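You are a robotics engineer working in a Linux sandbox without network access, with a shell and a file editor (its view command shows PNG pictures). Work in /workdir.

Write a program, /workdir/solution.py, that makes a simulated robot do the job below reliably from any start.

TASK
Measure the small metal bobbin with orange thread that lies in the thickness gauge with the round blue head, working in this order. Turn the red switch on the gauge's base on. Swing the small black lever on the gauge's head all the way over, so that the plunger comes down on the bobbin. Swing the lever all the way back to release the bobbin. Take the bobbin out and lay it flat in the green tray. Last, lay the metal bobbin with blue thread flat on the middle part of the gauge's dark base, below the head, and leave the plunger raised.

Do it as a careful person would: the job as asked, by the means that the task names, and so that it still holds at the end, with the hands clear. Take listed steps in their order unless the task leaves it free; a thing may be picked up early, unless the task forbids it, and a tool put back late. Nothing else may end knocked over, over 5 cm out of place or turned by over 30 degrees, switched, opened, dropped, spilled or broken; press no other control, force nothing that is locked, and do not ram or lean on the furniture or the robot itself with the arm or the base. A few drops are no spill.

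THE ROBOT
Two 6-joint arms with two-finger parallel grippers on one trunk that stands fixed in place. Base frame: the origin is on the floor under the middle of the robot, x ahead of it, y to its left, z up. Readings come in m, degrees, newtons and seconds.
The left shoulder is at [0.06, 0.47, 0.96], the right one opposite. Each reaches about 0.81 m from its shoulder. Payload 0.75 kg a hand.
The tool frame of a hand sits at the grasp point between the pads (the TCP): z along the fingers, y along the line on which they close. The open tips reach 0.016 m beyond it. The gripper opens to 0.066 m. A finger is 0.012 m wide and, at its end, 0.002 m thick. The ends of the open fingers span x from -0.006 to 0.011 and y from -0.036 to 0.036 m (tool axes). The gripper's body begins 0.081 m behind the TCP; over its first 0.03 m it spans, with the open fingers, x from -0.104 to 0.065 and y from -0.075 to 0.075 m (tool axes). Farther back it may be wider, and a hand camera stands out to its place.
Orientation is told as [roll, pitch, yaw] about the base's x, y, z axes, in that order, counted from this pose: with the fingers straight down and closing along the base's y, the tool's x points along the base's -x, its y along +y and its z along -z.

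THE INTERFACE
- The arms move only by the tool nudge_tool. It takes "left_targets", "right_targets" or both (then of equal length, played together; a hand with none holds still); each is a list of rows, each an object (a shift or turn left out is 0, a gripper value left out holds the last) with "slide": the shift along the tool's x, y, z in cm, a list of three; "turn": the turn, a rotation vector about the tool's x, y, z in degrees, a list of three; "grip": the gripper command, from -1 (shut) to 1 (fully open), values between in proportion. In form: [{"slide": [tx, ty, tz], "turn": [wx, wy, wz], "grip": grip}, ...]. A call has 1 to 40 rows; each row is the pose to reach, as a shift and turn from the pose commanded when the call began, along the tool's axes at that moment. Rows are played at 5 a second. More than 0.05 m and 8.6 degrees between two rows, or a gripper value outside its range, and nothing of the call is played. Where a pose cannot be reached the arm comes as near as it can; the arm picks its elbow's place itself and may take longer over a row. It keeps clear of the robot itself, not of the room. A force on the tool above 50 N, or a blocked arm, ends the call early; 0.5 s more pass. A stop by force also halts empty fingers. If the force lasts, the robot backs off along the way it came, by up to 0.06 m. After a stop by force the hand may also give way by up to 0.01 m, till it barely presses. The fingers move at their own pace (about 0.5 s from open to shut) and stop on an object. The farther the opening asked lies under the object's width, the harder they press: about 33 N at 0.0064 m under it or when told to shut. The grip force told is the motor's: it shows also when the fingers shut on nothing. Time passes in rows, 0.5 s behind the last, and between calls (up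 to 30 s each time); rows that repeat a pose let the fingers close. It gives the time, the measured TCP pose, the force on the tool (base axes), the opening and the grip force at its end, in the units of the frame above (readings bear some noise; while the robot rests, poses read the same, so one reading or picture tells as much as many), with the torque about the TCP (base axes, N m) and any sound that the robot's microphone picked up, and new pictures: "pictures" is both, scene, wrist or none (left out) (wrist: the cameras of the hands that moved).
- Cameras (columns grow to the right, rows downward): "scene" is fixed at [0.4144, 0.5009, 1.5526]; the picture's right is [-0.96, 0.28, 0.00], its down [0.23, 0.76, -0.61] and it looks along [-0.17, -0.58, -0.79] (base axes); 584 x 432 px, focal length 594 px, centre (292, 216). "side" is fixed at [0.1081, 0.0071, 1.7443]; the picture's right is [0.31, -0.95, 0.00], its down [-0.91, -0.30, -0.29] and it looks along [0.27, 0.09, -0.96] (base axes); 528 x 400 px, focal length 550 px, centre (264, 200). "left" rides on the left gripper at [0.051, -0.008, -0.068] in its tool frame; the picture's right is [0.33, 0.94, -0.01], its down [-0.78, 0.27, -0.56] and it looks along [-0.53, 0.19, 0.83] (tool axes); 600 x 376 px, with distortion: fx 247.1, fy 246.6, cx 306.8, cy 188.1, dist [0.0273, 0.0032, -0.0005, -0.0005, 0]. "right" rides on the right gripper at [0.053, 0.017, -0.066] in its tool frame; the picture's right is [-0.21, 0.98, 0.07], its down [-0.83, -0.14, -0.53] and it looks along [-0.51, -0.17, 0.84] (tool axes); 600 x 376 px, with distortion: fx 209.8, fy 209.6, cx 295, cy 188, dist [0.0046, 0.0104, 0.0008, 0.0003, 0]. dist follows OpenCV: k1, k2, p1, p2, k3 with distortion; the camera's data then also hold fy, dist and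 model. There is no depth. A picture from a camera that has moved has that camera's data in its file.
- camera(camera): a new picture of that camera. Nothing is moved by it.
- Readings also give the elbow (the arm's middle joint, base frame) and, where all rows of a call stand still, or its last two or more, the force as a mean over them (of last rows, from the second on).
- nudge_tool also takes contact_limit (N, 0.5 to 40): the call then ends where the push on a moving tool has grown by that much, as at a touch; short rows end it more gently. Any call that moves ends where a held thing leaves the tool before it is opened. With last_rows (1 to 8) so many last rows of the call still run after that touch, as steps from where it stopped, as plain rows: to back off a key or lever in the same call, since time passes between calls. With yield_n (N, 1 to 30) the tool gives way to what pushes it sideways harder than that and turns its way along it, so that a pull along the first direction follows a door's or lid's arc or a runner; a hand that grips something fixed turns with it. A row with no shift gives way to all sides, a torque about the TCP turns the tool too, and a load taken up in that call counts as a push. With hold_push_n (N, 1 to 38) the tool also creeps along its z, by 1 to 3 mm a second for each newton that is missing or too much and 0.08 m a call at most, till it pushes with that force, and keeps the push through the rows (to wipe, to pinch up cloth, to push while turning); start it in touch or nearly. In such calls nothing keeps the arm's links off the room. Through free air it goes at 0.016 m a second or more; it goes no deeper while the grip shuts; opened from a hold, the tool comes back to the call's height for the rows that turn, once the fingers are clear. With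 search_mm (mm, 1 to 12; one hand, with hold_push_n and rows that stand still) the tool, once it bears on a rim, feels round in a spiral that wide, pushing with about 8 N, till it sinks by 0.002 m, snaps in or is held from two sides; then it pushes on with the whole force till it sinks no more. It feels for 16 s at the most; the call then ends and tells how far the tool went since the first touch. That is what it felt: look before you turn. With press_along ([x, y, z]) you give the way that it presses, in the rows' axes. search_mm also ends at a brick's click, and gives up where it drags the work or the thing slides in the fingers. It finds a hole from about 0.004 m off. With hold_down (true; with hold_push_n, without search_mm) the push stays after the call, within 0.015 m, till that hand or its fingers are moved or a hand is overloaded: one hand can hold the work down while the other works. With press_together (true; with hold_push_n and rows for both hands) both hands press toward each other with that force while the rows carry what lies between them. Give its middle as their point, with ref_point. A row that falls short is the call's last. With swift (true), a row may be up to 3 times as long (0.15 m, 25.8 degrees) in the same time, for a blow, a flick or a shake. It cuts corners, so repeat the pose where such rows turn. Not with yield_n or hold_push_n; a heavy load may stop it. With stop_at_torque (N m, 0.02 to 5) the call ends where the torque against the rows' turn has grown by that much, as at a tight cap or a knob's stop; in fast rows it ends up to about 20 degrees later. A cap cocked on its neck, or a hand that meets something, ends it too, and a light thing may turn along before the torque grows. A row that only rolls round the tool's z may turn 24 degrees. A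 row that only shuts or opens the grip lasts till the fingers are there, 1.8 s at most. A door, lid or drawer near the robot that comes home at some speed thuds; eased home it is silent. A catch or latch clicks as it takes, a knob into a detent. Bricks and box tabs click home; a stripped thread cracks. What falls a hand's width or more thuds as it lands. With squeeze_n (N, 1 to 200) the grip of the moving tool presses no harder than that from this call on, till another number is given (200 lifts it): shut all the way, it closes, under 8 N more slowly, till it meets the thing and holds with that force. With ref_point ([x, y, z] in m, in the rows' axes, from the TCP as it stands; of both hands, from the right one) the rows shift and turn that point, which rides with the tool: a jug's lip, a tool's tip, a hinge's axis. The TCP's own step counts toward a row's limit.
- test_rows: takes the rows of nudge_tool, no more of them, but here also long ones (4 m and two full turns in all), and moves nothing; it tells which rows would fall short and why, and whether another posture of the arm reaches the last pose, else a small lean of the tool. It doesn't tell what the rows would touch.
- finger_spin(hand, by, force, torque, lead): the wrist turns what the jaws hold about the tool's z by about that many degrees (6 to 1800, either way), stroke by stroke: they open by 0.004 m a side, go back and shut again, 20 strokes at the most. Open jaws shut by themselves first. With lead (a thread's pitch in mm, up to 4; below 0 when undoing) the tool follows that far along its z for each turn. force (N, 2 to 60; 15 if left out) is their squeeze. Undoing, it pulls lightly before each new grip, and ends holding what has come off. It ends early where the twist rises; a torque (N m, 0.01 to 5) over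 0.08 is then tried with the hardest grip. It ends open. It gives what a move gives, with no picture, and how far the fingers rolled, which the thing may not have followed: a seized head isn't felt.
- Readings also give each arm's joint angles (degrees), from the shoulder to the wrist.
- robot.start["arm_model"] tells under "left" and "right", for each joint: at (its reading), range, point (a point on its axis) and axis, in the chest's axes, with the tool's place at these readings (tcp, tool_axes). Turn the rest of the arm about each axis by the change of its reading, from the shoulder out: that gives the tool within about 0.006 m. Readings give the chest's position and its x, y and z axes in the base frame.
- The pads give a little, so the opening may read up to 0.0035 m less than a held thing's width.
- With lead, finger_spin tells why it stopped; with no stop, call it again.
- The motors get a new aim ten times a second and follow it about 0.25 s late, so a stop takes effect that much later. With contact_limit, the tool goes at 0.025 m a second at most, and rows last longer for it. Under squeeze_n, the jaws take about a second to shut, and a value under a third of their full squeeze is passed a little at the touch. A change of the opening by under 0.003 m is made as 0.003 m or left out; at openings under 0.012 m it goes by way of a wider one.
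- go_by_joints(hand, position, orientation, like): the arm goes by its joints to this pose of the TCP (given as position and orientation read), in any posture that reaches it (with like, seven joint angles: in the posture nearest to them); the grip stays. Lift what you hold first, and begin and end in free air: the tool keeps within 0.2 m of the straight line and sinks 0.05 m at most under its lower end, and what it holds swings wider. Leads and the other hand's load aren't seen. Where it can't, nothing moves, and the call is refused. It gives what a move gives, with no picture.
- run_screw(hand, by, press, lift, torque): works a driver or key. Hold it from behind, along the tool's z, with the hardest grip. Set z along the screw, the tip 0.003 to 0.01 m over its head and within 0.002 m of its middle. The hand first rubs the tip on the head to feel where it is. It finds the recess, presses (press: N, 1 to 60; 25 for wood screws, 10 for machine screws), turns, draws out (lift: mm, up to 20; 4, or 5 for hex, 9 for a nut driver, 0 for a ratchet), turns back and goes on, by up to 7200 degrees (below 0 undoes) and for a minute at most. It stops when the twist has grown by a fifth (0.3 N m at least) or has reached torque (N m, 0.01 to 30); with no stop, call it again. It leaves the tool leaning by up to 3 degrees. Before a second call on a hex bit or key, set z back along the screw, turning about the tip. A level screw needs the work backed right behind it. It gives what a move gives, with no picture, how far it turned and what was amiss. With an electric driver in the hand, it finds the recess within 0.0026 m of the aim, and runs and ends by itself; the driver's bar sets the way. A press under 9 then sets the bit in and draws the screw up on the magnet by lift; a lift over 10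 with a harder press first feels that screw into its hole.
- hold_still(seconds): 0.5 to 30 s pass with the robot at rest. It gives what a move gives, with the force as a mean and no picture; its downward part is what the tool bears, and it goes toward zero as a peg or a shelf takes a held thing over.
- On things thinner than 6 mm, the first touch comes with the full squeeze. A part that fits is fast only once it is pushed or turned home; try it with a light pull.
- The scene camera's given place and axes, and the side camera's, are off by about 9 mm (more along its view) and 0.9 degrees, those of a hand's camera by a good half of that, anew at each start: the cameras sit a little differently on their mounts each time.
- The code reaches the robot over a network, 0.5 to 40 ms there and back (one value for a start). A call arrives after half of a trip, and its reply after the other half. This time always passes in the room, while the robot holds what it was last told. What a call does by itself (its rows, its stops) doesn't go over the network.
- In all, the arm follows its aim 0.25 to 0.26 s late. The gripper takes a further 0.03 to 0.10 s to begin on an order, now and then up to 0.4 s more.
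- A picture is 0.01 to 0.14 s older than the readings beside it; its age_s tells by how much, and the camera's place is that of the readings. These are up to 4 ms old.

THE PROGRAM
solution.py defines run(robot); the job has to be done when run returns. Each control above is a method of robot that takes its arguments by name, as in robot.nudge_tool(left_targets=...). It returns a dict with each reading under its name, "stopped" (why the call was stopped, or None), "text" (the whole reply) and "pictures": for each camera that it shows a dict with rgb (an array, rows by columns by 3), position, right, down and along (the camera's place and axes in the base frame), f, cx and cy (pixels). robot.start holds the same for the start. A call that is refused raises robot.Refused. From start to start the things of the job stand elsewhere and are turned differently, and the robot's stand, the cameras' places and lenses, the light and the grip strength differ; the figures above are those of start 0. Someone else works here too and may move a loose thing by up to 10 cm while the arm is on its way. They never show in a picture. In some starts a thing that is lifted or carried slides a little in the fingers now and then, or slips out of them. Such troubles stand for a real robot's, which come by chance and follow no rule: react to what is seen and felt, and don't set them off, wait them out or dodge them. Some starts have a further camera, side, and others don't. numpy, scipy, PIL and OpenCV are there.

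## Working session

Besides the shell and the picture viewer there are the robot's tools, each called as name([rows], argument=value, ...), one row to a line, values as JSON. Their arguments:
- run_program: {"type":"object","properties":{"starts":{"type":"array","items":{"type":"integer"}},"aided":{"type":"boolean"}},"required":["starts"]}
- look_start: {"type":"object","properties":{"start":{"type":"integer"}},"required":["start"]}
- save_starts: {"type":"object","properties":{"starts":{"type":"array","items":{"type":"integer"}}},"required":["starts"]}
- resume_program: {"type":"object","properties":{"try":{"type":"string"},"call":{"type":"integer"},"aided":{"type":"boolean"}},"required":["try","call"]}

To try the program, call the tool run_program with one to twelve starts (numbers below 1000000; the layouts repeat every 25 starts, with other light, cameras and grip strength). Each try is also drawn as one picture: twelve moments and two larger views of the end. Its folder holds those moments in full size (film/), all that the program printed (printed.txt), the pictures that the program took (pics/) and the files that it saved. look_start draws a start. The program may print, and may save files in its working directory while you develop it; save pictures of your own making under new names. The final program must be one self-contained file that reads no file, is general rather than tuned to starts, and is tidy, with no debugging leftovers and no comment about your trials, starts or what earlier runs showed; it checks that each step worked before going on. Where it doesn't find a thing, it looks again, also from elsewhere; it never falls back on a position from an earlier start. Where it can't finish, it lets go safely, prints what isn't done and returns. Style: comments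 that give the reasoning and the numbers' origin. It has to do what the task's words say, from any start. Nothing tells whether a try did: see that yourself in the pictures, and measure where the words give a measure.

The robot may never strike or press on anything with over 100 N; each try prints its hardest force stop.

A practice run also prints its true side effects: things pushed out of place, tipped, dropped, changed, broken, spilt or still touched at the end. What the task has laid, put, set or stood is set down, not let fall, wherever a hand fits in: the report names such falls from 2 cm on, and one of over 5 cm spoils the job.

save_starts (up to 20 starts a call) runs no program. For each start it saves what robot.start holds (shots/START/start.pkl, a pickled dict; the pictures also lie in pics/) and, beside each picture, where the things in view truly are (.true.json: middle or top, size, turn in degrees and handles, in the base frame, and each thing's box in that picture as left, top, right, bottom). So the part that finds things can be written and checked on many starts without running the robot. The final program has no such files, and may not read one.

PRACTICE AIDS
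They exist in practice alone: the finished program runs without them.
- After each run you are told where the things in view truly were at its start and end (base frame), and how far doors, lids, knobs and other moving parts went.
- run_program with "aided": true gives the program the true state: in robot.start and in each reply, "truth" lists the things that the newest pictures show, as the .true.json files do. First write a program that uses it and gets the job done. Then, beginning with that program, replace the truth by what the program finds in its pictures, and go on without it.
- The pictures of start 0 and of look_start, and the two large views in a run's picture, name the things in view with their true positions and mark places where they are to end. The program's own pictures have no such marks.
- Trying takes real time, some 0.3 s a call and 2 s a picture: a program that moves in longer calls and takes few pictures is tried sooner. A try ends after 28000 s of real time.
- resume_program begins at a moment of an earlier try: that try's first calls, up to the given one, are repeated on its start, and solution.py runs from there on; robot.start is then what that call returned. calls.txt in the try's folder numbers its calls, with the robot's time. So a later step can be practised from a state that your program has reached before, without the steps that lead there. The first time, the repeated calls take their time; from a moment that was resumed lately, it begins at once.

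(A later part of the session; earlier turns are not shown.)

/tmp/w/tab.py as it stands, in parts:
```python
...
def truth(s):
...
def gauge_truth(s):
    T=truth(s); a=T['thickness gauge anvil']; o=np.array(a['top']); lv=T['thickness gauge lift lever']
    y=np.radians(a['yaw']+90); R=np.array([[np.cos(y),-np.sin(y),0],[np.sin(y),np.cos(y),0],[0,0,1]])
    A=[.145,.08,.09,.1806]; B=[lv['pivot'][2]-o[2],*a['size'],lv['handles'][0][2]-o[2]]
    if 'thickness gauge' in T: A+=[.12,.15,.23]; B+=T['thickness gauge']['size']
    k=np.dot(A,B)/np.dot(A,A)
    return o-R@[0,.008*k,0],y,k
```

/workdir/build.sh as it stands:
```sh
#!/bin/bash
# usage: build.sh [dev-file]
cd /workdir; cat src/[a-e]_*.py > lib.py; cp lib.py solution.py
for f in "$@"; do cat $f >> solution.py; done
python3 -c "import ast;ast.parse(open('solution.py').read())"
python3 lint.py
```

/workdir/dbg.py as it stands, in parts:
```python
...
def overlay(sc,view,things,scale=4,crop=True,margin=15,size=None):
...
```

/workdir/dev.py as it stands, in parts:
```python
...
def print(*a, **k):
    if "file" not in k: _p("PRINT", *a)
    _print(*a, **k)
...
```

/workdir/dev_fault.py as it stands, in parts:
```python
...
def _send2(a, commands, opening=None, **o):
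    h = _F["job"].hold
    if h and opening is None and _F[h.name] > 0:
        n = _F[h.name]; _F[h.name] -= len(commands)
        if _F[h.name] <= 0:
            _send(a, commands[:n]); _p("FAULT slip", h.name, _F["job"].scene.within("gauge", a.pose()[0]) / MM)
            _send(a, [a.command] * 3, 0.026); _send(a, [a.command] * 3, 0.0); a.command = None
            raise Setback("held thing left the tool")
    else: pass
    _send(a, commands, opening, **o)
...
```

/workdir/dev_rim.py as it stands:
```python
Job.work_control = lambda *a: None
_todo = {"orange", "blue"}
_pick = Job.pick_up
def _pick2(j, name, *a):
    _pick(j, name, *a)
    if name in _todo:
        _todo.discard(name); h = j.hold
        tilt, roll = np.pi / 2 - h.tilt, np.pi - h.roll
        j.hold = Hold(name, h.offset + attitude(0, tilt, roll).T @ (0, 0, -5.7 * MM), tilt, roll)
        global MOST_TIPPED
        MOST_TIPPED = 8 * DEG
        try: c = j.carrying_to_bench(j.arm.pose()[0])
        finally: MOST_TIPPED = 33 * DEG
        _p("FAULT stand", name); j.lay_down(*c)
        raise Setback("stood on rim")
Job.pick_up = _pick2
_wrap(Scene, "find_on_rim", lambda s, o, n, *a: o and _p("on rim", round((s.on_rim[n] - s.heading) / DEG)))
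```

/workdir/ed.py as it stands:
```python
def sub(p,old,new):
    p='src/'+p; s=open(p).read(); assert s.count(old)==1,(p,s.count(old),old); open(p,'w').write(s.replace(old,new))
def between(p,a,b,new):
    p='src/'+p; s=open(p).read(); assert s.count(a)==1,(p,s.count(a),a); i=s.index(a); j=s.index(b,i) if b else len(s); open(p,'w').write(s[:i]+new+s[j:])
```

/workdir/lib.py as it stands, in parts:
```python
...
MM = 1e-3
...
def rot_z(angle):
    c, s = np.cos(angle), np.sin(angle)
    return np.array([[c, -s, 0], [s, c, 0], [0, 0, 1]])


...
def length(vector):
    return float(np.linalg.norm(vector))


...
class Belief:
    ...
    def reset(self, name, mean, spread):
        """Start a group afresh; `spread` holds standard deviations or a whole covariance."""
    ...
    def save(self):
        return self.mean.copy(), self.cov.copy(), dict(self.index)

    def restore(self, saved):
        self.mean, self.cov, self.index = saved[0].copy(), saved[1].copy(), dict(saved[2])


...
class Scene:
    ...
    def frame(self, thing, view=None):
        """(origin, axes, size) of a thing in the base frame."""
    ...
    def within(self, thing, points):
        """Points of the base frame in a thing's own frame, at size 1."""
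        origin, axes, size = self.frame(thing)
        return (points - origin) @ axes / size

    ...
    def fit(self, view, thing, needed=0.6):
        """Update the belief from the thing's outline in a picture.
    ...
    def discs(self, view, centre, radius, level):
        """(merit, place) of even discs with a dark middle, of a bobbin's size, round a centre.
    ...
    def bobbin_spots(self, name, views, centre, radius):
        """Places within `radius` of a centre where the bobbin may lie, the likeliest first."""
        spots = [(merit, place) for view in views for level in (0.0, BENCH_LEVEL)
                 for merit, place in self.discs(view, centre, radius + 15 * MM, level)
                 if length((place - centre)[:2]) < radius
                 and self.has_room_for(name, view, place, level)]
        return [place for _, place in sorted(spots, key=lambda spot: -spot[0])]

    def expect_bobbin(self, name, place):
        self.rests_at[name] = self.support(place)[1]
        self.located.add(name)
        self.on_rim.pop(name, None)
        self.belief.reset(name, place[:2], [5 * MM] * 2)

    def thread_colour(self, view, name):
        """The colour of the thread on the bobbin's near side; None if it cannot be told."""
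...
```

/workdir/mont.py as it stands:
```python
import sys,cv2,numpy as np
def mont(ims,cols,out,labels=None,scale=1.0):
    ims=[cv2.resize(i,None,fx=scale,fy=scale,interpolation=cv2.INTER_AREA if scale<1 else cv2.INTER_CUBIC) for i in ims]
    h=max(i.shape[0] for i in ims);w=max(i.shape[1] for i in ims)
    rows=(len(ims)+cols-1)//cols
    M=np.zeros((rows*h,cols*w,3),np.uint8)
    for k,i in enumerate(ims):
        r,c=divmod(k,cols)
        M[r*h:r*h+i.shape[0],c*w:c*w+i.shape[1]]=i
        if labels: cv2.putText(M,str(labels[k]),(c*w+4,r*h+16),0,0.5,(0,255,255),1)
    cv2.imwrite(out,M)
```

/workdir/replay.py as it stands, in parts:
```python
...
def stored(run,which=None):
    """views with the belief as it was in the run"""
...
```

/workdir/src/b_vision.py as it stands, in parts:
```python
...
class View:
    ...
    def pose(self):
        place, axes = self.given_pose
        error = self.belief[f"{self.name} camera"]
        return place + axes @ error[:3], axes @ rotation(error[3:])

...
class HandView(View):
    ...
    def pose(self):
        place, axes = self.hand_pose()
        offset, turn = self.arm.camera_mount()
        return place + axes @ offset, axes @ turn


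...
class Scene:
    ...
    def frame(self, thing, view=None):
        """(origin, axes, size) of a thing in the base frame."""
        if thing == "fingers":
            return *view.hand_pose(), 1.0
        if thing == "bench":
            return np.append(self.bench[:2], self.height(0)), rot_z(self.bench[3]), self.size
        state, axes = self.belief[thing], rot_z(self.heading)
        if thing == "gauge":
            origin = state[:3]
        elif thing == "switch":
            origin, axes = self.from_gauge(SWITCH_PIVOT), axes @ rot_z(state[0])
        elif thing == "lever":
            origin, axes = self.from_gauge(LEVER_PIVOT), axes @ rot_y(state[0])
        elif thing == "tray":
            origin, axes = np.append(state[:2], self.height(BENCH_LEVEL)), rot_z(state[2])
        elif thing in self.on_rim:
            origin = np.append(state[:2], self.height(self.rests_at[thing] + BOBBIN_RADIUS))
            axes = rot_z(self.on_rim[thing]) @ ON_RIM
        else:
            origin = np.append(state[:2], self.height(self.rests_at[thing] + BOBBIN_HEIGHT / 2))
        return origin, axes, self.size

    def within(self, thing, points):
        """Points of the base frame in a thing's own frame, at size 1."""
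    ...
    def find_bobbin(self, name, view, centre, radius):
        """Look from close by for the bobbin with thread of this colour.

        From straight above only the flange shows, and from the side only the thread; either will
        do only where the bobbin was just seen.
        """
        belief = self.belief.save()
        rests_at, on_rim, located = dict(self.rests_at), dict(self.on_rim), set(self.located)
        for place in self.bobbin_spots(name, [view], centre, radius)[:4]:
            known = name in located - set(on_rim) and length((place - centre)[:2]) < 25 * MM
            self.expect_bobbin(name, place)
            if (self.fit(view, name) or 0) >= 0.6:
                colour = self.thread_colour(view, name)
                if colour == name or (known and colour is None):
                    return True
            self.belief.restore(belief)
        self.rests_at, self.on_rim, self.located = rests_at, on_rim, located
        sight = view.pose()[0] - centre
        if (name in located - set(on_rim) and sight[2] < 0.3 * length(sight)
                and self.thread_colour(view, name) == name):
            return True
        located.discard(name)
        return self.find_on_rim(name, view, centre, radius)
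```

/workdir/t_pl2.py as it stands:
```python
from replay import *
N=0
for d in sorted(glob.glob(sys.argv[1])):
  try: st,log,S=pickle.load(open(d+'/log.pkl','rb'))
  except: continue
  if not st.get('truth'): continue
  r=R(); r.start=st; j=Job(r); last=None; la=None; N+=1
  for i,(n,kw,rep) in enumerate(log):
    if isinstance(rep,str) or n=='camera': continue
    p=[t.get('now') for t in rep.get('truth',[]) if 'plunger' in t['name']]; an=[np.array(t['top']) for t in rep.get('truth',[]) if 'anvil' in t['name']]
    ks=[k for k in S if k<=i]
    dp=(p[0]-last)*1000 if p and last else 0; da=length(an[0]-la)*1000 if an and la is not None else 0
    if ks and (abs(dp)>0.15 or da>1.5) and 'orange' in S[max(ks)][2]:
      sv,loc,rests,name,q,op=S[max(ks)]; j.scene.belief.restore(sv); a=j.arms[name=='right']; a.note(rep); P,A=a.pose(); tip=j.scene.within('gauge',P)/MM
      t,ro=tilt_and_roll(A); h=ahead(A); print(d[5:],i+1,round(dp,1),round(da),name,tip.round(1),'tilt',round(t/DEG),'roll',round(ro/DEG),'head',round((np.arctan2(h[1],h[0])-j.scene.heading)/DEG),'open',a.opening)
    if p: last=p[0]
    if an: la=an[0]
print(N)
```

run_program(starts=[604,607,613,619,610,616], aided=true)

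```text
start 604: the program ran to its end; ended at 564 s after 221 calls; force stops 0; side effects: none; picture: runs/023_start604/film.png
truly, at the start (base frame, m): thickness gauge power switch middle [0.341, 0.024, 0.782], turned to 0.0 degrees (shut 0.0, open 90.0); thickness gauge lift lever middle [0.359, 0.103, 0.922], turned to 70.0 degrees (shut 0.0, open 70.0); bobbin middle [0.365, 0.069, 0.775], turned 179.0 degrees; green work tray top [0.376, -0.186, 0.746], turned 173.0 degrees; bobbin middle [0.245, 0.134, 0.747], turned -89.0 degrees; thickness gauge anvil top [0.365, 0.069, 0.771], turned -91.0 degrees; thickness gauge plunger middle [0.364, 0.061, 0.827], slid to 0.0185 (shut 0.0, open 0.02); thickness gauge middle [0.388, 0.061, 0.85], turned -91.0 degrees; work tray middle [0.376, -0.186, 0.761], turned 173.0 degrees; snap press lever middle [0.717, 0.169, 1.042], turned to -0.0 degrees (shut 0.0, open 55.0); snap stud middle [0.541, 0.307, 0.752], turned 179.0 degrees; snap stud middle [0.541, 0.33, 0.752], turned 179.0 degrees; stud dish middle [0.541, 0.331, 0.749], turned -93.0 degrees; snap stud middle [0.541, 0.352, 0.752], turned 179.0 degrees; bodysuit tab middle [0.544, 0.181, 0.743], its own corners [[0.599, 0.243, 0.743], [0.486, 0.241, 0.743], [0.489, 0.118, 0.743], [0.602, 0.12, 0.743]], 100% lying open; multimeter range dial middle [0.576, -0.138, 0.782], turned to 0.0 degrees (shut 0.0, open 120.0)
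truly, at the end (base frame, m): thickness gauge power switch middle [0.341, 0.026, 0.782], turned to 90.0 degrees (shut 0.0, open 90.0); thickness gauge lift lever middle [0.36, 0.105, 0.922], turned to 69.9 degrees (shut 0.0, open 70.0); bobbin middle [0.379, -0.185, 0.751], turned 178.0 degrees; green work tray top [0.376, -0.186, 0.746], turned 173.0 degrees; bobbin middle [0.366, 0.065, 0.775], turned -50.0 degrees; thickness gauge anvil top [0.365, 0.071, 0.771], turned -91.0 degrees
truly, parts that move: thickness gauge power switch turns from 0 (shut) to 90 (open) degrees: 0 at the start, 0 to 90 on the way, 90 at the end; thickness gauge lift lever turns from 0 (shut) to 70 (open) degrees: 70 at the start, -0 to 70 on the way, 69.9 at the end; thickness gauge plunger slides from 0 (shut) to 20 (open) mm: 18.5 at the start, 8 to 18.5 on the way, 18.4 at the end; snap press lever turns from 0 (shut) to 55 (open) degrees: -0 at the start, -0 to -0 on the way, -0 at the end; multimeter range dial turns from 0 (shut) to 120 (open) degrees: 0 at the start, 0 to 0 on the way, 0 at the end; snap press ram slides from 0 (shut) to 29 (open) mm: -0 at the start, -0 to -0 on the way, -0 at the end; fuses drawer slides from 0 (shut) to 307 (open) mm: 0 at the start, 0 to 0 on the way, 0 at the end; cooling fan rotor turns from 0 (shut) to 360 (open) degrees: -0 at the start, -0 to -0 on the way, -0 at the end
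Done.

start 607: the program ran to its end; ended at 584 s after 242 calls; force stops 0; side effects: none; picture: runs/023_start607/film.png
truly, at the start (base frame, m): thickness gauge power switch middle [0.383, -0.014, 0.779], turned to 0.0 degrees (shut 0.0, open 90.0); thickness gauge lift lever middle [0.407, 0.063, 0.918], turned to 70.0 degrees (shut 0.0, open 70.0); bobbin middle [0.41, 0.029, 0.772], turned 176.0 degrees; green work tray top [0.371, -0.229, 0.744], turned -40.0 degrees; bobbin middle [0.339, 0.111, 0.744], turned -106.0 degrees; thickness gauge anvil top [0.41, 0.029, 0.768], turned -94.0 degrees; thickness gauge plunger middle [0.409, 0.021, 0.824], slid to 0.0184 (shut 0.0, open 0.02); thickness gauge middle [0.433, 0.02, 0.847], turned -94.0 degrees; work tray middle [0.371, -0.229, 0.759], turned -40.0 degrees
truly, at the end (base frame, m): thickness gauge power switch middle [0.382, -0.013, 0.779], turned to 90.0 degrees (shut 0.0, open 90.0); thickness gauge lift lever middle [0.405, 0.064, 0.918], turned to 70.0 degrees (shut 0.0, open 70.0); bobbin middle [0.374, -0.234, 0.748], turned 146.0 degrees; green work tray top [0.371, -0.229, 0.744], turned -40.0 degrees; bobbin middle [0.399, 0.025, 0.772], turned -152.0 degrees; thickness gauge anvil top [0.408, 0.03, 0.768], turned -94.0 degrees
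truly, parts that move: thickness gauge power switch turns from 0 (shut) to 90 (open) degrees: 0 at the start, 0 to 90 on the way, 90 at the end; thickness gauge lift lever turns from 0 (shut) to 70 (open) degrees: 70 at the start, -0 to 70 on the way, 70 at the end; thickness gauge plunger slides from 0 (shut) to 20 (open) mm: 18.4 at the start, 7.9 to 18.4 on the way, 18.2 at the end; multimeter range dial turns from 0 (shut) to 120 (open) degrees: -0 at the start, -0 to -0 on the way, -0 at the end; snap press lever turns from 0 (shut) to 55 (open) degrees: -0 at the start, -0 to -0 on the way, -0 at the end; snap press ram slides from 0 (shut) to 28 (open) mm: -0 at the start, -0 to -0 on the way, -0 at the end; cooling fan rotor turns from 0 (shut) to 360 (open) degrees: 0 at the start, 0 to 0 on the way, 0 at the end
Starting the step over: the orange bobbin is gone from its place.
Starting the step over: the orange bobbin is gone from its place.
Done.

start 613: the program ran to its end; ended at 635 s after 243 calls; force stops 0; side effects: none; picture: runs/023_start613/film.png
truly, at the start (base frame, m): thickness gauge power switch middle [0.308, -0.121, 0.793], turned to 0.0 degrees (shut 0.0, open 90.0); thickness gauge lift lever middle [0.332, -0.043, 0.934], turned to 70.0 degrees (shut 0.0, open 70.0); bobbin middle [0.335, -0.078, 0.786], turned 176.0 degrees; green work tray top [0.308, -0.245, 0.757], turned 85.0 degrees; bobbin middle [0.303, 0.062, 0.758], turned 20.0 degrees; thickness gauge anvil top [0.335, -0.078, 0.782], turned -94.0 degrees; thickness gauge plunger middle [0.335, -0.086, 0.838], slid to 0.0187 (shut 0.0, open 0.02); thickness gauge middle [0.358, -0.087, 0.862], turned -94.0 degrees; work tray middle [0.308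, -0.245, 0.772], turned 85.0 degrees; multimeter range dial middle [0.535, -0.299, 0.793], turned to 0.0 degrees (shut 0.0, open 120.0); snap press lever middle [0.696, 0.001, 1.055], turned to -0.0 degrees (shut 0.0, open 55.0); needle plate middle [0.515, -0.137, 0.755], turned -114.0 degrees; bodysuit tab middle [0.523, 0.023, 0.754], its own corners [[0.582, 0.083, 0.754], [0.469, 0.088, 0.754], [0.464, -0.036, 0.754], [0.577, -0.041, 0.754]], 100% lying open; snap stud middle [0.528, 0.151, 0.762], turned 176.0 degrees; multimeter middle [0.541, -0.3, 0.772], turned -94.0 degrees; snap stud middle [0.529, 0.174, 0.762], turned 176.0 degrees
truly, at the end (base frame, m): thickness gauge power switch middle [0.31, -0.122, 0.793], turned to 90.0 degrees (shut 0.0, open 90.0); thickness gauge lift lever middle [0.334, -0.043, 0.934], turned to 70.0 degrees (shut 0.0, open 70.0); bobbin middle [0.341, -0.246, 0.761], turned -169.0 degrees; green work tray top [0.308, -0.245, 0.757], turned 85.0 degrees; bobbin middle [0.338, -0.085, 0.786], turned 1.0 degrees; thickness gauge anvil top [0.337, -0.078, 0.782], turned -94.0 degrees
truly, parts that move: thickness gauge power switch turns from 0 (shut) to 90 (open) degrees: 0 at the start, 0 to 90 on the way, 90 at the end; thickness gauge lift lever turns from 0 (shut) to 70 (open) degrees: 70 at the start, 0.2 to 70 on the way, 70 at the end; thickness gauge plunger slides from 0 (shut) to 20 (open) mm: 18.7 at the start, 8 to 18.7 on the way, 18.4 at the end; multimeter range dial turns from 0 (shut) to 120 (open) degrees: 0 at the start, 0 to 0 on the way, 0 at the end; snap press lever turns from 0 (shut) to 55 (open) degrees: -0 at the start, -0 to -0 on the way, -0 at the end; snap press ram slides from 0 (shut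) to 29 (open) mm: -0 at the start, -0 to -0 on the way, -0 at the end
Done.

start 619: the program ran to its end; ended at 578 s after 206 calls; force stops 0; side effects: none; picture: runs/023_start619/film.png
truly, at the start (base frame, m): thickness gauge power switch middle [0.358, -0.14, 0.776], turned to 0.0 degrees (shut 0.0, open 90.0); thickness gauge lift lever middle [0.385, -0.064, 0.915], turned to 70.0 degrees (shut 0.0, open 70.0); bobbin middle [0.387, -0.098, 0.769], turned 173.0 degrees; green work tray top [0.375, -0.357, 0.741], turned -166.0 degrees; bobbin middle [0.345, -0.015, 0.742], turned 63.0 degrees; thickness gauge anvil top [0.387, -0.098, 0.765], turned -97.0 degrees; thickness gauge plunger middle [0.386, -0.106, 0.821], slid to 0.0184 (shut 0.0, open 0.02); work tray middle [0.375, -0.357, 0.756], turned -166.0 degrees; thickness gauge middle [0.409, -0.108, 0.844], turned -97.0 degrees; multimeter range dial middle [0.575, -0.325, 0.776], turned to 0.0 degrees (shut 0.0, open 120.0); cartridge fuse middle [0.51, -0.439, 0.746], turned -97.0 degrees; multimeter middle [0.58, -0.325, 0.755], turned -97.0 degrees; cartridge fuse middle [0.529, -0.441, 0.746], turned -97.0 degrees; fuse tray middle [0.529, -0.441, 0.744], turned -97.0 degrees; cartridge fuse middle [0.547, -0.443, 0.746], turned -97.0 degrees; needle plate middle [0.562, -0.164, 0.739], turned -117.0 degrees
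truly, at the end (base frame, m): thickness gauge power switch middle [0.358, -0.139, 0.776], turned to 90.0 degrees (shut 0.0, open 90.0); thickness gauge lift lever middle [0.385, -0.063, 0.915], turned to 70.0 degrees (shut 0.0, open 70.0); bobbin middle [0.374, -0.355, 0.745], turned 154.0 degrees; green work tray top [0.375, -0.357, 0.741], turned -166.0 degrees; bobbin middle [0.375, -0.091, 0.769], turned 68.0 degrees; thickness gauge anvil top [0.387, -0.098, 0.765], turned -97.0 degrees
truly, parts that move: thickness gauge power switch turns from 0 (shut) to 90 (open) degrees: 0 at the start, 0 to 90 on the way, 90 at the end; thickness gauge lift lever turns from 0 (shut) to 70 (open) degrees: 70 at the start, -0 to 70 on the way, 70 at the end; thickness gauge plunger slides from 0 (shut) to 20 (open) mm: 18.4 at the start, 7.9 to 18.4 on the way, 18.1 at the end; multimeter range dial turns from 0 (shut) to 120 (open) degrees: 0 at the start, 0 to 0 on the way, 0 at the end; snap press lever turns from 0 (shut) to 55 (open) degrees: -0 at the start, -0 to -0 on the way, -0 at the end; snap press ram slides from 0 (shut) to 28 (open) mm: -0 at the start, -0 to -0 on the way, -0 at the end; fuses drawer slides from 0 (shut) to 305 (open) mm: 0 at the start, 0 to 0 on the way, 0 at the end; cooling fan rotor turns from 0 (shut) to 360 (open) degrees: -0 at the start, -0 to -0 on the way, -0 at the end
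Done.

start 610: the program ran to its end; ended at 378 s after 179 calls; force stops 0; side effects: none; picture: runs/023_start610/film.png
truly, at the start (base frame, m): thickness gauge power switch middle [0.691, 0.437, 0.803], turned to 0.0 degrees (shut 0.0, open 90.0); thickness gauge lift lever middle [0.7, 0.519, 0.946], turned to 70.0 degrees (shut 0.0, open 70.0); bobbin middle [0.71, 0.485, 0.796], turned -174.0 degrees; green work tray top [0.699, 0.251, 0.767], turned 11.0 degrees; bobbin middle [0.65, 0.605, 0.767], turned 65.0 degrees; thickness gauge anvil top [0.71, 0.485, 0.791], turned -84.0 degrees
truly, at the end (base frame, m): thickness gauge power switch middle [0.692, 0.437, 0.803], turned to 90.0 degrees (shut 0.0, open 90.0); thickness gauge lift lever middle [0.702, 0.52, 0.945], turned to 68.7 degrees (shut 0.0, open 70.0); bobbin middle [0.698, 0.251, 0.771], turned -149.0 degrees; green work tray top [0.699, 0.251, 0.767], turned 11.0 degrees; bobbin middle [0.711, 0.479, 0.796], turned 65.0 degrees; thickness gauge anvil top [0.712, 0.485, 0.791], turned -85.0 degrees
truly, parts that move: thickness gauge power switch turns from 0 (shut) to 90 (open) degrees: 0 at the start, 0 to 90 on the way, 90 at the end; thickness gauge lift lever turns from 0 (shut) to 70 (open) degrees: 70 at the start, -0 to 70 on the way, 68.7 at the end; thickness gauge plunger slides from 0 (shut) to 20 (open) mm: 18.9 at the start, 8.1 to 18.9 on the way, 18.4 at the end; needles drawer slides from 0 (shut) to 313 (open) mm: 0 at the start, 0 to 0 on the way, 0 at the end; multimeter range dial turns from 0 (shut) to 120 (open) degrees: 0 at the start, 0 to 0 on the way, 0 at the end; fuses drawer slides from 0 (shut) to 313 (open) mm: 0 at the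 start, 0 to 0 on the way, 0 at the end
Done.

start 616: the program ran to its end; ended at 372 s after 186 calls; force stops 0; side effects: none; picture: runs/023_start616/film.png
truly, at the start (base frame, m): thickness gauge power switch middle [0.616, 0.369, 0.821], turned to 0.0 degrees (shut 0.0, open 90.0); thickness gauge lift lever middle [0.641, 0.45, 0.966], turned to 70.0 degrees (shut 0.0, open 70.0); bobbin middle [0.644, 0.413, 0.814], turned 175.0 degrees; green work tray top [0.628, 0.197, 0.784], turned -3.0 degrees; bobbin middle [0.602, 0.556, 0.785], turned -114.0 degrees; thickness gauge anvil top [0.644, 0.413, 0.809], turned -95.0 degrees
truly, at the end (base frame, m): thickness gauge power switch middle [0.616, 0.37, 0.821], turned to 89.8 degrees (shut 0.0, open 90.0); thickness gauge lift lever middle [0.641, 0.45, 0.966], turned to 70.0 degrees (shut 0.0, open 70.0); bobbin middle [0.629, 0.194, 0.789], turned -163.0 degrees; green work tray top [0.628, 0.197, 0.784], turned -3.0 degrees; bobbin middle [0.643, 0.408, 0.814], turned -114.0 degrees; thickness gauge anvil top [0.644, 0.414, 0.809], turned -95.0 degrees
truly, parts that move: thickness gauge power switch turns from 0 (shut) to 90 (open) degrees: 0 at the start, 0 to 89.8 on the way, 89.8 at the end; thickness gauge lift lever turns from 0 (shut) to 70 (open) degrees: 70 at the start, -0 to 70 on the way, 70 at the end; thickness gauge plunger slides from 0 (shut) to 20 (open) mm: 19.3 at the start, 8.3 to 19.3 on the way, 19.2 at the end; needles drawer slides from 0 (shut) to 319 (open) mm: 0 at the start, 0 to 0 on the way, 0 at the end; multimeter range dial turns from 0 (shut) to 120 (open) degrees: -0 at the start, -0 to -0 on the way, -0 at the end; fuses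 drawer slides from 0 (shut) to 319 (open) mm: 0 at the start, 0 to 0 on the way, 0 at the end; snap press lever turns from 0 (shut) to 55 (open) degrees: -0 at the start, -0 to -0 on the way, -0 at the end
Done.
```

```bash
cd /workdir && OMP_NUM_THREADS=1 python3 t_pl3.py 'runs/023*'; OMP_NUM_THREADS=1 python3 t_pl2.py 'runs/023*'; grep -n -B8 -A8 "gone from" runs/023_start607/dev.txt | cut -c1-190 | head -70; cat ov.py; cat dbg.py
```

```text
023_start604 d2 z2-19 t16 tip14 | d2 z2-19 t16 tip14 | d2 z2-18 t16 tip13 | d2 z1-18 t16 tip13
023_start607 d12 z1-17 t16 tip9 | d12 z1-17 t16 tip9 | d10 z2-18 t16 tip10 | d10 z-1-16 t16 tip8
023_start610 d30 z3-18 t16 tip13 | d2 z2-17 t15 tip12 | d2 z2-17 t15 tip12 | d1 z1-15 t16 tip10
023_start613 d32 z0-16 t16 tip13 | d1 z-1-15 t15 tip12 | d1 z-1-15 t15 tip12 | d2 z-1-15 t15 tip12
023_start616 d31 z2-18 t16 tip11 | d3 z1-16 t16 tip10 | d3 z1-16 t16 tip10 | d2 z1-16 t16 tip10
023_start619 d49 z-1-17 t21 tip8 | d18 z-1-16 t16 tip8 | d19 z-1-16 t16 tip8 | d18 z-1-16 t16 tip8
6
107-[161] PLAN right picking_ways 4.0 [ 0.  54.  25.8] q [ 74.  55.  68. -61.  60. -70.]
108-[162]   grip 31 31.2 0.1
109-[163]   swing right 3 err [ 0.1 -0.1 -0.2  0.3 -0.2 -0.1]
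110-[164] look ['g0.98', 't0.00'] tip [-27.2   8.6  30. ] corr [0.4 0.3 0.6] k 0.9304
111-[164] bobbin orange 0.025 (array([-0.1,  7.7,  4.6]), 'orange')
112-[165]   follow err [-1.1  0.4  0.1] 0.6 F [ -6.6 -18.5   5.8]
113-[166] look ['g0.96', 't0.00'] tip [-14.7   6.7  19.6] corr [-0.4  0.1  0.3] k 0.931
114-[166] bobbin orange 0.025 False
115:[166] PRINT Starting the step over: the orange bobbin is gone from its place.
116-[167] PLAN right viewing_ways 3.4 [ 0. 45.] q [ 81.  42.  70. 133. -73. 101.]
117-[168]   grip 66 66.1 0.2
118-[173]   swing right 3 err [ 0.  -0.3  0.6  0.1  0.2  0.4]
119-[174] look ['g0.93', 't0.91'] tip [-115.1    6.   117.2] corr [-0.3 -0.1 -0.4] k 0.9309
120-[174] bobbin orange 0.2 (array([-0.2,  7.6,  4.6]), 'orange')
121-[174] PLAN right picking_ways 4.0 [ 0.  54.  25.8] q [ 74.  55.  68. 119. -65. 111.]
122-[175]   grip 31 31.2 0.1
123-[176]   swing right 2 err [0.  0.1 0.2 0.1 0.3 0.4]
124-[177] look ['g0.92', 't0.00'] tip [-26.7   6.4  26.6] corr [0.7 0.2 0.6] k 0.9309
125-[177] bobbin orange 0.025 (array([-0.1,  7.9,  4.6]), 'orange')
126-[178]   follow err [-0.7  0.1 -1.2] 0.7 F [ -7.5 -19.6   6.8]
127-[179] look ['g0.94', 't0.00'] tip [-14.    6.6  18. ] corr [-0.1  0.3  0. ] k 0.931
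128-[179] bobbin orange 0.025 False
129:[179] PRINT Starting the step over: the orange bobbin is gone from its place.
130-[180] PLAN right viewing_ways 3.3 [30. 45.] q [ 74.  21. 107. 118. -38.  95.]
131-[181]   grip 66 65.7 0.0
132-[182]   swing right 3 err [ 0.2  0.1 -0.3  0.5 -0.1 -0.5]
133-[183] look ['g1.00', 't1.00'] tip [-100.8  -47.5  118.8] corr [-0.3  0.1  0. ] k 0.931
134-[183] bobbin orange 0.2 (array([-0.2,  7.5,  4.6]), 'orange')
135-[183] PLAN right picking_ways 3.7 [ 0.  56.  57.3] q [ 78.  51.  72. 118. -69. -68.]
136-[185]   swing right 2 err [-0.1  0.1 -0.3  0.2 -0.1 -0.2]
137-[186] look ['g0.77', 't0.76'] tip [-65.6   5.7  53. ] corr [-0.1 -0.9 -0.9] k 0.931
from replay import *
ims=[];lab=[]
things=sys.argv[3].split(',')
for i,j,v,rep in stored(sys.argv[1],eval(sys.argv[2])):
    im,info=overlay(j.scene,v,[t for t in things if t=='fingers' or t in j.scene.belief.index],4,len(sys.argv)<=4,25,600); ims.append(im); lab.append(i); print(i,info)
mont(ims,3,'pics/m1.jpg',lab)
import cv2,numpy as np
def overlay(sc,view,things,scale=4,crop=True,margin=15,size=None):
    im=cv2.cvtColor(view.rgb.astype(np.uint8),cv2.COLOR_RGB2BGR)
    im=(255*(im/255.)**0.7).astype(np.uint8)
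    big=cv2.resize(im,None,fx=scale,fy=scale,interpolation=cv2.INTER_CUBIC)
    allp=[];info={}
    for t in things:
        o=sc.outline(view,t)
        if o is None: continue
        miss,found=view.edges(o,2)
        hit=found&(abs(miss)<1.2)
        for p,h,f in zip(o.pixels,hit,found):
            q=((p+0.5)*scale-0.5)
            cv2.circle(big,(int(q[0]*16),int(q[1]*16)),16 if scale>1.5 else 8,(0,255,0) if h else ((0,255,255) if f else (0,0,255)),-1,cv2.LINE_AA,4)
        allp.append(o.pixels)
        for n in np.unique(o.parts): info[str(n)]=(int((o.parts==n).sum()),round(float(hit[o.parts==n].mean()),2))
    if crop and allp:
        P=np.vstack(allp); lo=np.maximum(P.min(0)-margin,0)*scale; hi=(P.max(0)+margin)*scale
        big=big[int(lo[1]):int(hi[1]),int(lo[0]):int(hi[0])]
    if size:
        f=size/max(big.shape[:2]); big=cv2.resize(big,None,fx=f,fy=f,interpolation=cv2.INTER_AREA)
    return big,info
```

```bash
cd /workdir && OMP_NUM_THREADS=1 python3 ov.py 023_start607 '[164,166,179]' orange,fingers && cat > t_y.py <<'E'
from replay import *
for i,j,v,rep in stored('023_start607',[164,166,177,179]):
    sc=j.scene; c=sc.frame('orange')[0]
    print(i,j.arm.opening,[(round(float(m),2),(sc.within('gauge',p)/MM).round()) for m,p in sc.discs(v,c,.04,0.0)],sc.thread_colour(v,'orange'))
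    sp=sc.bobbin_spots('orange',[v],c,.025); print(len(sp)); sc.expect_bobbin('orange',sp[0] if sp else c); print(sc.fit(v,'orange'),sc.within('gauge',sc.frame('orange')[0])/MM,sc.thread_colour(v,'orange'))
E
OMP_NUM_THREADS=1 python3 t_y.py
```

```text
164 {'bore': (10, 0.5), 'flange': (35, 0.74), 'finger -1': (88, 1.0), 'finger 1': (83, 0.08)}
166 {'bore': (11, 0.73), 'flange': (39, 0.87), 'finger -1': (88, 1.0), 'finger 1': (83, 0.04)}
179 {'bore': (12, 0.58), 'flange': (40, 0.82), 'finger -1': (88, 1.0), 'finger 1': (83, 0.04)}
164 0.0312 [(0.95, array([1., 9., 9.])), (0.36, array([-22.,  43.,   9.])), (0.32, array([-27., -37.,   9.])), (0.31, array([13.,  9.,  9.])), (0.31, array([-37.,  42.,   9.])), (0.31, array([27.,  1.,  9.])), (0.31, array([-43.,   8.,   9.])), (0.28, array([-15., -37.,   9.]))] orange
2
0.9111111111111111 [-0.06  7.62  4.6 ] orange
166 0.0312 [(0.81, array([1., 9., 9.])), (0.53, array([-37.,  11.,   9.])), (0.42, array([-14., -36.,   9.])), (0.42, array([-3., 20.,  9.])), (0.37, array([-15.,  38.,   9.])), (0.34, array([-25.,  12.,   9.])), (0.32, array([29.,  3.,  9.])), (0.32, array([38.,  5.,  9.]))] orange
3
0.56 [1.23 9.32 4.6 ] None
177 0.0312 [(0.92, array([ 0., 10.,  9.])), (0.34, array([-23.,  40.,   9.])), (0.32, array([-27., -37.,   9.])), (0.32, array([27.,  1.,  9.])), (0.31, array([-37.,  40.,   9.])), (0.3, array([ 3., -3.,  9.])), (0.3, array([13.,  2.,  9.])), (0.3, array([-42.,   7.,   9.]))] orange
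3
0.8043478260869565 [-0.1   7.89  4.6 ] orange
179 0.0312 [(0.85, array([1., 9., 9.])), (0.49, array([-35.,  12.,   9.])), (0.44, array([-5., 19.,  9.])), (0.37, array([-15.,  37.,   9.])), (0.36, array([-14., -36.,   9.])), (0.36, array([29.,  3.,  9.])), (0.34, array([-34.,  48.,   9.])), (0.32, array([-24.,  12.,   9.]))] orange
3
0.5882352941176471 [1.22 9.48 4.6 ] None
```

View /workdir/pics/m1.jpg

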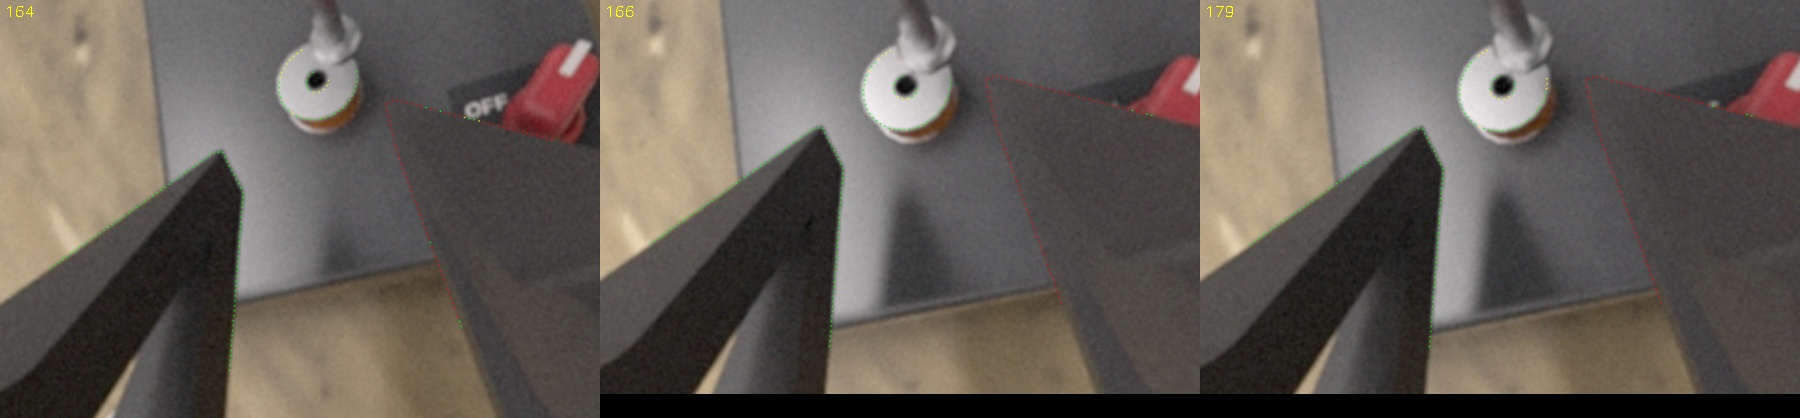

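```bash
cd /workdir && cat > t_y.py <<'E'
from replay import *
ims=[]
for i,j,v,rep in stored('023_start607',[166,179]):
    sc=j.scene; c=sc.frame('orange')[0]; sv=sc.belief.save()
    sp=sc.bobbin_spots('orange',[v],c,.025)
    for s in (5,3,2):
      out=[]
      for k in range(6):
        sc.belief.restore(sv); sc.expect_bobbin('orange',sp[0]); sc.belief.reset('orange',sp[0][:2],[s*MM]*2); f=sc.fit(v,'orange',0); out.append((round(f,2),(sc.within('gauge',sc.frame('orange')[0])/MM)[:2].round(1).tolist()))
        if k==0 and s==5: im,info=overlay(sc,v,['orange'],10,True,12,500); ims.append(im); print(info)
      print(i,s,out)
mont(ims,2,'pics/m1.jpg',[0,1])
E
OMP_NUM_THREADS=1 python3 t_y.py
```

```text
{'bore': (11, 0.73), 'flange': (40, 0.55)}
166 5 [(0.56, [0.0, 7.5]), (0.56, [0.0, 7.5]), (0.62, [0.1, 7.5]), (0.58, [-0.0, 7.5]), (0.58, [-0.0, 7.5]), (0.58, [-0.0, 7.5])]
166 3 [(0.6, [-0.0, 7.5]), (0.62, [0.1, 7.5]), (0.6, [-0.0, 7.5]), (0.66, [-0.1, 7.5]), (0.56, [0.0, 7.5]), (0.58, [0.0, 7.5])]
166 2 [(0.56, [0.0, 7.5]), (0.56, [0.0, 7.5]), (0.58, [-0.0, 7.5]), (0.56, [0.0, 7.5]), (0.58, [-0.0, 7.5]), (0.6, [-0.0, 7.5])]
{'bore': (11, 0.64), 'flange': (40, 0.57)}
179 5 [(0.55, [-0.0, 7.5]), (0.59, [-0.1, 7.5]), (0.57, [0.0, 7.4]), (0.59, [0.0, 7.4]), (0.57, [-0.0, 7.5]), (0.59, [0.1, 7.4])]
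179 3 [(0.57, [-0.0, 7.5]), (0.55, [0.0, 7.4]), (0.57, [-0.0, 7.5]), (0.59, [-0.1, 7.5]), (0.57, [0.0, 7.4]), (0.55, [-0.0, 7.5])]
179 2 [(0.63, [0.1, 7.4]), (0.55, [0.0, 7.4]), (0.59, [0.1, 7.4]), (0.57, [0.0, 7.4]), (0.55, [0.0, 7.4]), (0.55, [0.0, 7.4])]
```

View /workdir/pics/m1.jpg

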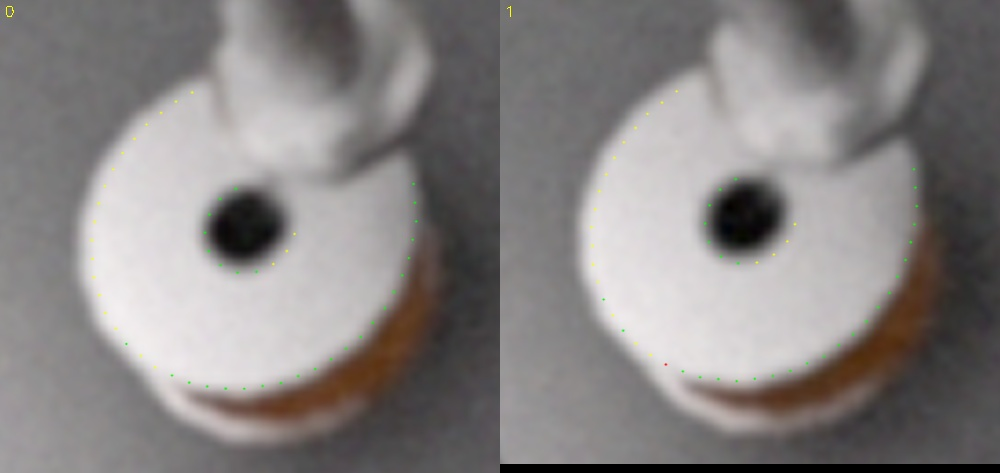

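```bash
cd /workdir && python3 - <<'E'
import glob,numpy as np
from tab import truth,gauge_truth
for s in sorted(int(d.split('/')[1]) for d in glob.glob('shots/*'))[:40]:
    o,yaw,k=gauge_truth(s); T=truth(s)
    print(s,round(k,3),[ (np.array(t['size'])*1000/k).round(1).tolist() for n,t in T.items() if n.startswith('bobbin') and 'size' in t][:2],end=' | ')
E
grep -n "belief.reset(name\|belief\[name\]\|belief\[\"orange\|belief\[\"blue" src/*.py
```

```text
0 0.925 [[20.5, 20.5, 9.7], [20.5, 20.5, 9.7]] | 1 1.03 [[21.4, 20.4, 8.7], [21.4, 20.4, 8.7]] | 2 0.938 [[21.3, 20.3, 9.6], [21.3, 20.3, 9.6]] | 3 0.931 [[21.5, 20.4, 9.7], [21.5, 20.4, 9.7]] | 4 0.936 [[21.4, 20.3, 9.6], [21.4, 20.3, 9.6]] | 5 1.051 [[20.9, 20.9, 9.5], [20.9, 20.9, 9.5]] | 6 1.047 [[21.0, 20.1, 9.5], [21.0, 20.1, 9.5]] | 7 0.931 [[21.5, 20.4, 9.7], [21.5, 20.4, 9.7]] | 8 0.967 [[20.7, 20.7, 9.3], [20.7, 20.7, 9.3]] | 9 0.926 [[20.5, 20.5, 9.7], [20.5, 20.5, 9.7]] | 10 0.958 [[20.9, 20.9, 9.4], [20.9, 20.9, 9.4]] | 11 1.056 [[20.8, 20.8, 9.5], [20.8, 20.8, 9.5]] | 12 0.942 [[21.2, 20.2, 9.5], [21.2, 20.2, 9.5]] | 13 0.943 [[21.2, 20.2, 9.5], [21.2, 20.2, 9.5]] | 14 1.029 [[21.4, 20.4, 8.7], [21.4, 20.4, 8.7]] | 15 1.026 [[21.4, 20.5, 8.8], [21.4, 20.5, 8.8]] | 16 0.976 [[20.5, 20.5, 9.2], [20.5, 20.5, 9.2]] | 17 1.069 [[20.6, 20.6, 9.4], [20.6, 20.6, 9.4]] | 18 0.94 [[21.3, 20.2, 9.6], [21.3, 20.2, 9.6]] | 19 0.931 [[21.5, 20.4, 9.7], [21.5, 20.4, 9.7]] | 20 1.073 [[21.4, 20.5, 9.3], [21.4, 20.5, 9.3]] | 21 1.057 [[20.8, 20.8, 9.5], [20.8, 20.8, 9.5]] | 22 0.967 [[20.7, 20.7, 9.3], [20.7, 20.7, 9.3]] | 23 0.923 [[20.6, 20.6, 8.7], [20.6, 20.6, 8.7]] | 24 0.921 [[20.6, 20.6, 8.7], [20.6, 20.6, 8.7]] | 25 0.925 [[20.5, 20.5, 9.7], [20.5, 20.5, 9.7]] | 26 1.03 [[21.4, 20.4, 8.7], [21.4, 20.4, 8.7]] | 27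 0.938 [[21.3, 20.3, 9.6], [21.3, 20.3, 9.6]] | 28 0.931 [[21.5, 20.4, 9.7], [21.5, 20.4, 9.7]] | 29 0.936 [[21.4, 20.3, 9.6], [21.4, 20.3, 9.6]] | 33 0.967 [[20.7, 20.7, 9.3], [20.7, 20.7, 9.3]] | 35 0.958 [[20.9, 20.9, 9.4], [20.9, 20.9, 9.4]] | 36 1.056 [[20.8, 20.8, 9.5], [20.8, 20.8, 9.5]] | 38 0.943 [[21.2, 20.2, 9.5], [21.2, 20.2, 9.5]] | 39 1.029 [[21.4, 20.4, 8.7], [21.4, 20.4, 8.7]] | 42 1.069 [[20.6, 20.6, 9.4], [20.6, 20.6, 9.4]] | 46 1.057 [[20.8, 20.8, 9.5], [20.8, 20.8, 9.5]] | 54 0.936 [[21.4, 20.3, 9.6], [21.4, 20.3, 9.6]] | 60 0.958 [[20.9, 20.9, 9.4], [20.9, 20.9, 9.4]] | 61 1.056 [[20.8, 20.8, 9.5], [20.8, 20.8, 9.5]] | src/b_vision.py:670:        self.belief.reset(name, place[:2], [5 * MM] * 2)
src/e_job.py:214:            needed = goal - scene.belief[name][0]
src/e_job.py:218:            scene.belief.reset(name, goal - np.copysign(max(left, DEG), needed), [3 * DEG])
src/e_job.py:239:                self.scene.belief.reset(name, goal, [2 * DEG])
```

```bash
cd /workdir && python3 - <<'E'
from ed import *
sub("b_vision.py","        state, axes = self.belief[thing], rot_z(self.heading)\n","        state, axes, size = self.belief[thing], rot_z(self.heading), self.size\n")
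sub("b_vision.py","""BOBBIN_HEIGHT / 2))
        return origin, axes, self.size
""","""BOBBIN_HEIGHT / 2))
            size = size * state[2]
        return origin, axes, size
""")
sub("b_vision.py","        self.belief.reset(name, place[:2], [5 * MM] * 2)\n","""        # The third unknown is its seeming size: in a soft picture a bright flange looks larger.
        self.belief.reset(name, (*place[:2], 1), (5 * MM, 5 * MM, 0.03))
""")
E
./build.sh dev.py; cat > t_y.py <<'E'
from replay import *
import os
rows=[]
for d in sorted(glob.glob('runs/02[0-3]*')+glob.glob('runs/016*'))[int(sys.argv[1])::2]:
  if not os.path.exists(d+'/log.pkl'): continue
  for i,j,v,rep in stored(d[5:]):
    sc=j.scene
    for n in ('orange','blue'):
        if n in sc.belief.index and len(sc.belief[n])==2:
            p=sc.belief[n]; del sc.belief.index[n]; sc.belief.reset(n,(*p,1),(MM,MM,0))
    for n in sc.located&{'orange','blue'}:
        c=sc.frame(n)[0]
        if length(c-j.arm.pose()[0])>.16: continue
        sv=sc.belief.save(); sp=sc.bobbin_spots(n,[v],c,.06)
        for p in sp[:4]:
            o=[]
            for s in (0,.03):
                sc.belief.restore(sv); sc.belief.reset(n,(*p[:2],1),(5*MM,5*MM,s)); o.append(sc.fit(v,n,0) or 0)
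            rows.append((length((p-c)[:2])/MM,length(c-j.arm.pose()[0])/MM,*o,sc.belief[n][2]))
        sc.belief.restore(sv)
np.save(f'/tmp/y{sys.argv[1]}.npy',rows)
E
export OMP_NUM_THREADS=1; python3 t_y.py 0 & python3 t_y.py 1; wait; python3 - <<'E'
import numpy as np
r=np.vstack([np.load(f'/tmp/y{i}.npy') for i in (0,1)])
for name,m in (('true near',(r[:,0]<5)&(r[:,1]<50)),('true far',(r[:,0]<5)&(r[:,1]>=50)),('false',r[:,0]>25)):
    print(name,m.sum()); print(np.percentile(r[m][:,2:],[0,1,5,25,50,75,95,100],axis=0).T.round(2), (r[m][:,2:4]>=.6).mean(0))
E
```

```text
unused [] long []
true near 68
[[0.   0.38 0.73 0.96 0.98 1.   1.   1.  ]
 [0.   0.48 0.95 0.98 0.98 1.   1.   1.  ]
 [1.   1.   1.01 1.01 1.02 1.03 1.03 1.04]] [0.97058824 0.98529412]
true far 90
[[0.78 0.88 0.93 0.98 1.   1.   1.   1.  ]
 [0.85 0.92 0.96 1.   1.   1.   1.   1.  ]
 [1.   1.01 1.01 1.01 1.02 1.02 1.03 1.04]] [1. 1.]
false 339
[[0.   0.   0.   0.   0.21 0.45 0.62 1.  ]
 [0.   0.   0.   0.   0.22 0.44 0.69 1.  ]
 [0.91 0.94 0.96 0.99 1.   1.   1.02 1.05]] [0.08259587 0.12389381]
```

```bash
cd /workdir && python3 - <<'E'
from ed import *
sub("b_vision.py","            if (self.fit(view, name) or 0) >= 0.6:\n","            if (self.fit(view, name, 0.65) or 0) >= 0.65:\n")
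E
sed -i 's/a\.command = None/a.command_known = False/' dev_fault.py dev_rim.py; cat dev_fault.py; ./build.sh dev.py dev_fault.py
```

```text
Job.work_control = lambda *a: None
_F = {}
_init = Job.__init__
def _init2(j, robot):
    _init(j, robot); rng = _F["rng"] = np.random.default_rng(int(np.asarray(robot.start["pictures"]["scene"]["rgb"]).sum())); _F["job"] = j
    _F["orange"], _F["blue"] = rng.integers(8, 55, 2); _F["tray"] = _F["move"] = True
Job.__init__ = _init2
_send = Arm.send
def _send2(a, commands, opening=None, **o):
    h = _F["job"].hold
    if h and opening is None and _F[h.name] > 0:
        n = _F[h.name]; _F[h.name] -= len(commands)
        if _F[h.name] <= 0:
            _send(a, commands[:n]); _p("FAULT slip", h.name, _F["job"].scene.within("gauge", a.pose()[0]) / MM)
            _send(a, [a.command] * 3, 0.026); _send(a, [a.command] * 3, 0.0); a.command_known = False
            raise Setback("held thing left the tool")
    else: pass
    _send(a, commands, opening, **o)
Arm.send = _send2
def _shift(sc, thing):
    rng = _F["rng"]; at = sc.belief.index[thing]; old = sc.belief.mean.copy()
    for _ in range(200):
        a = rng.uniform(0, 6.3); d = rng.uniform(0.04, 0.1); sc.belief.mean = old.copy(); sc.belief.mean[at[:2]] += d * np.cos(a), d * np.sin(a)
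        o, ax, k = sc.frame(thing); P = o + k * sc.parts[thing][0].points @ ax.T; x = sc.within("gauge", P)[:, 0]
        if Solids(sc.placed_parts(["gauge"])).distances(P).min() > 0.015 and -0.17 < x.min() and x.max() < (0.15 if thing == "tray" else 0.03): break
    _p("FAULT moved", thing, round(d * 1000), round(a / DEG))
_pick = Job.pick_up
def _pick2(j, name, *a):
    if name == "orange" and _F.pop("tray", 0): _F["later"] = True
    if name == "blue" and _F.pop("move", 0): _shift(j.scene, "blue")
    _pick(j, name, *a)
    if _F.pop("later", 0): _shift(j.scene, "tray")
Job.pick_up = _pick2
unused [] long []
```

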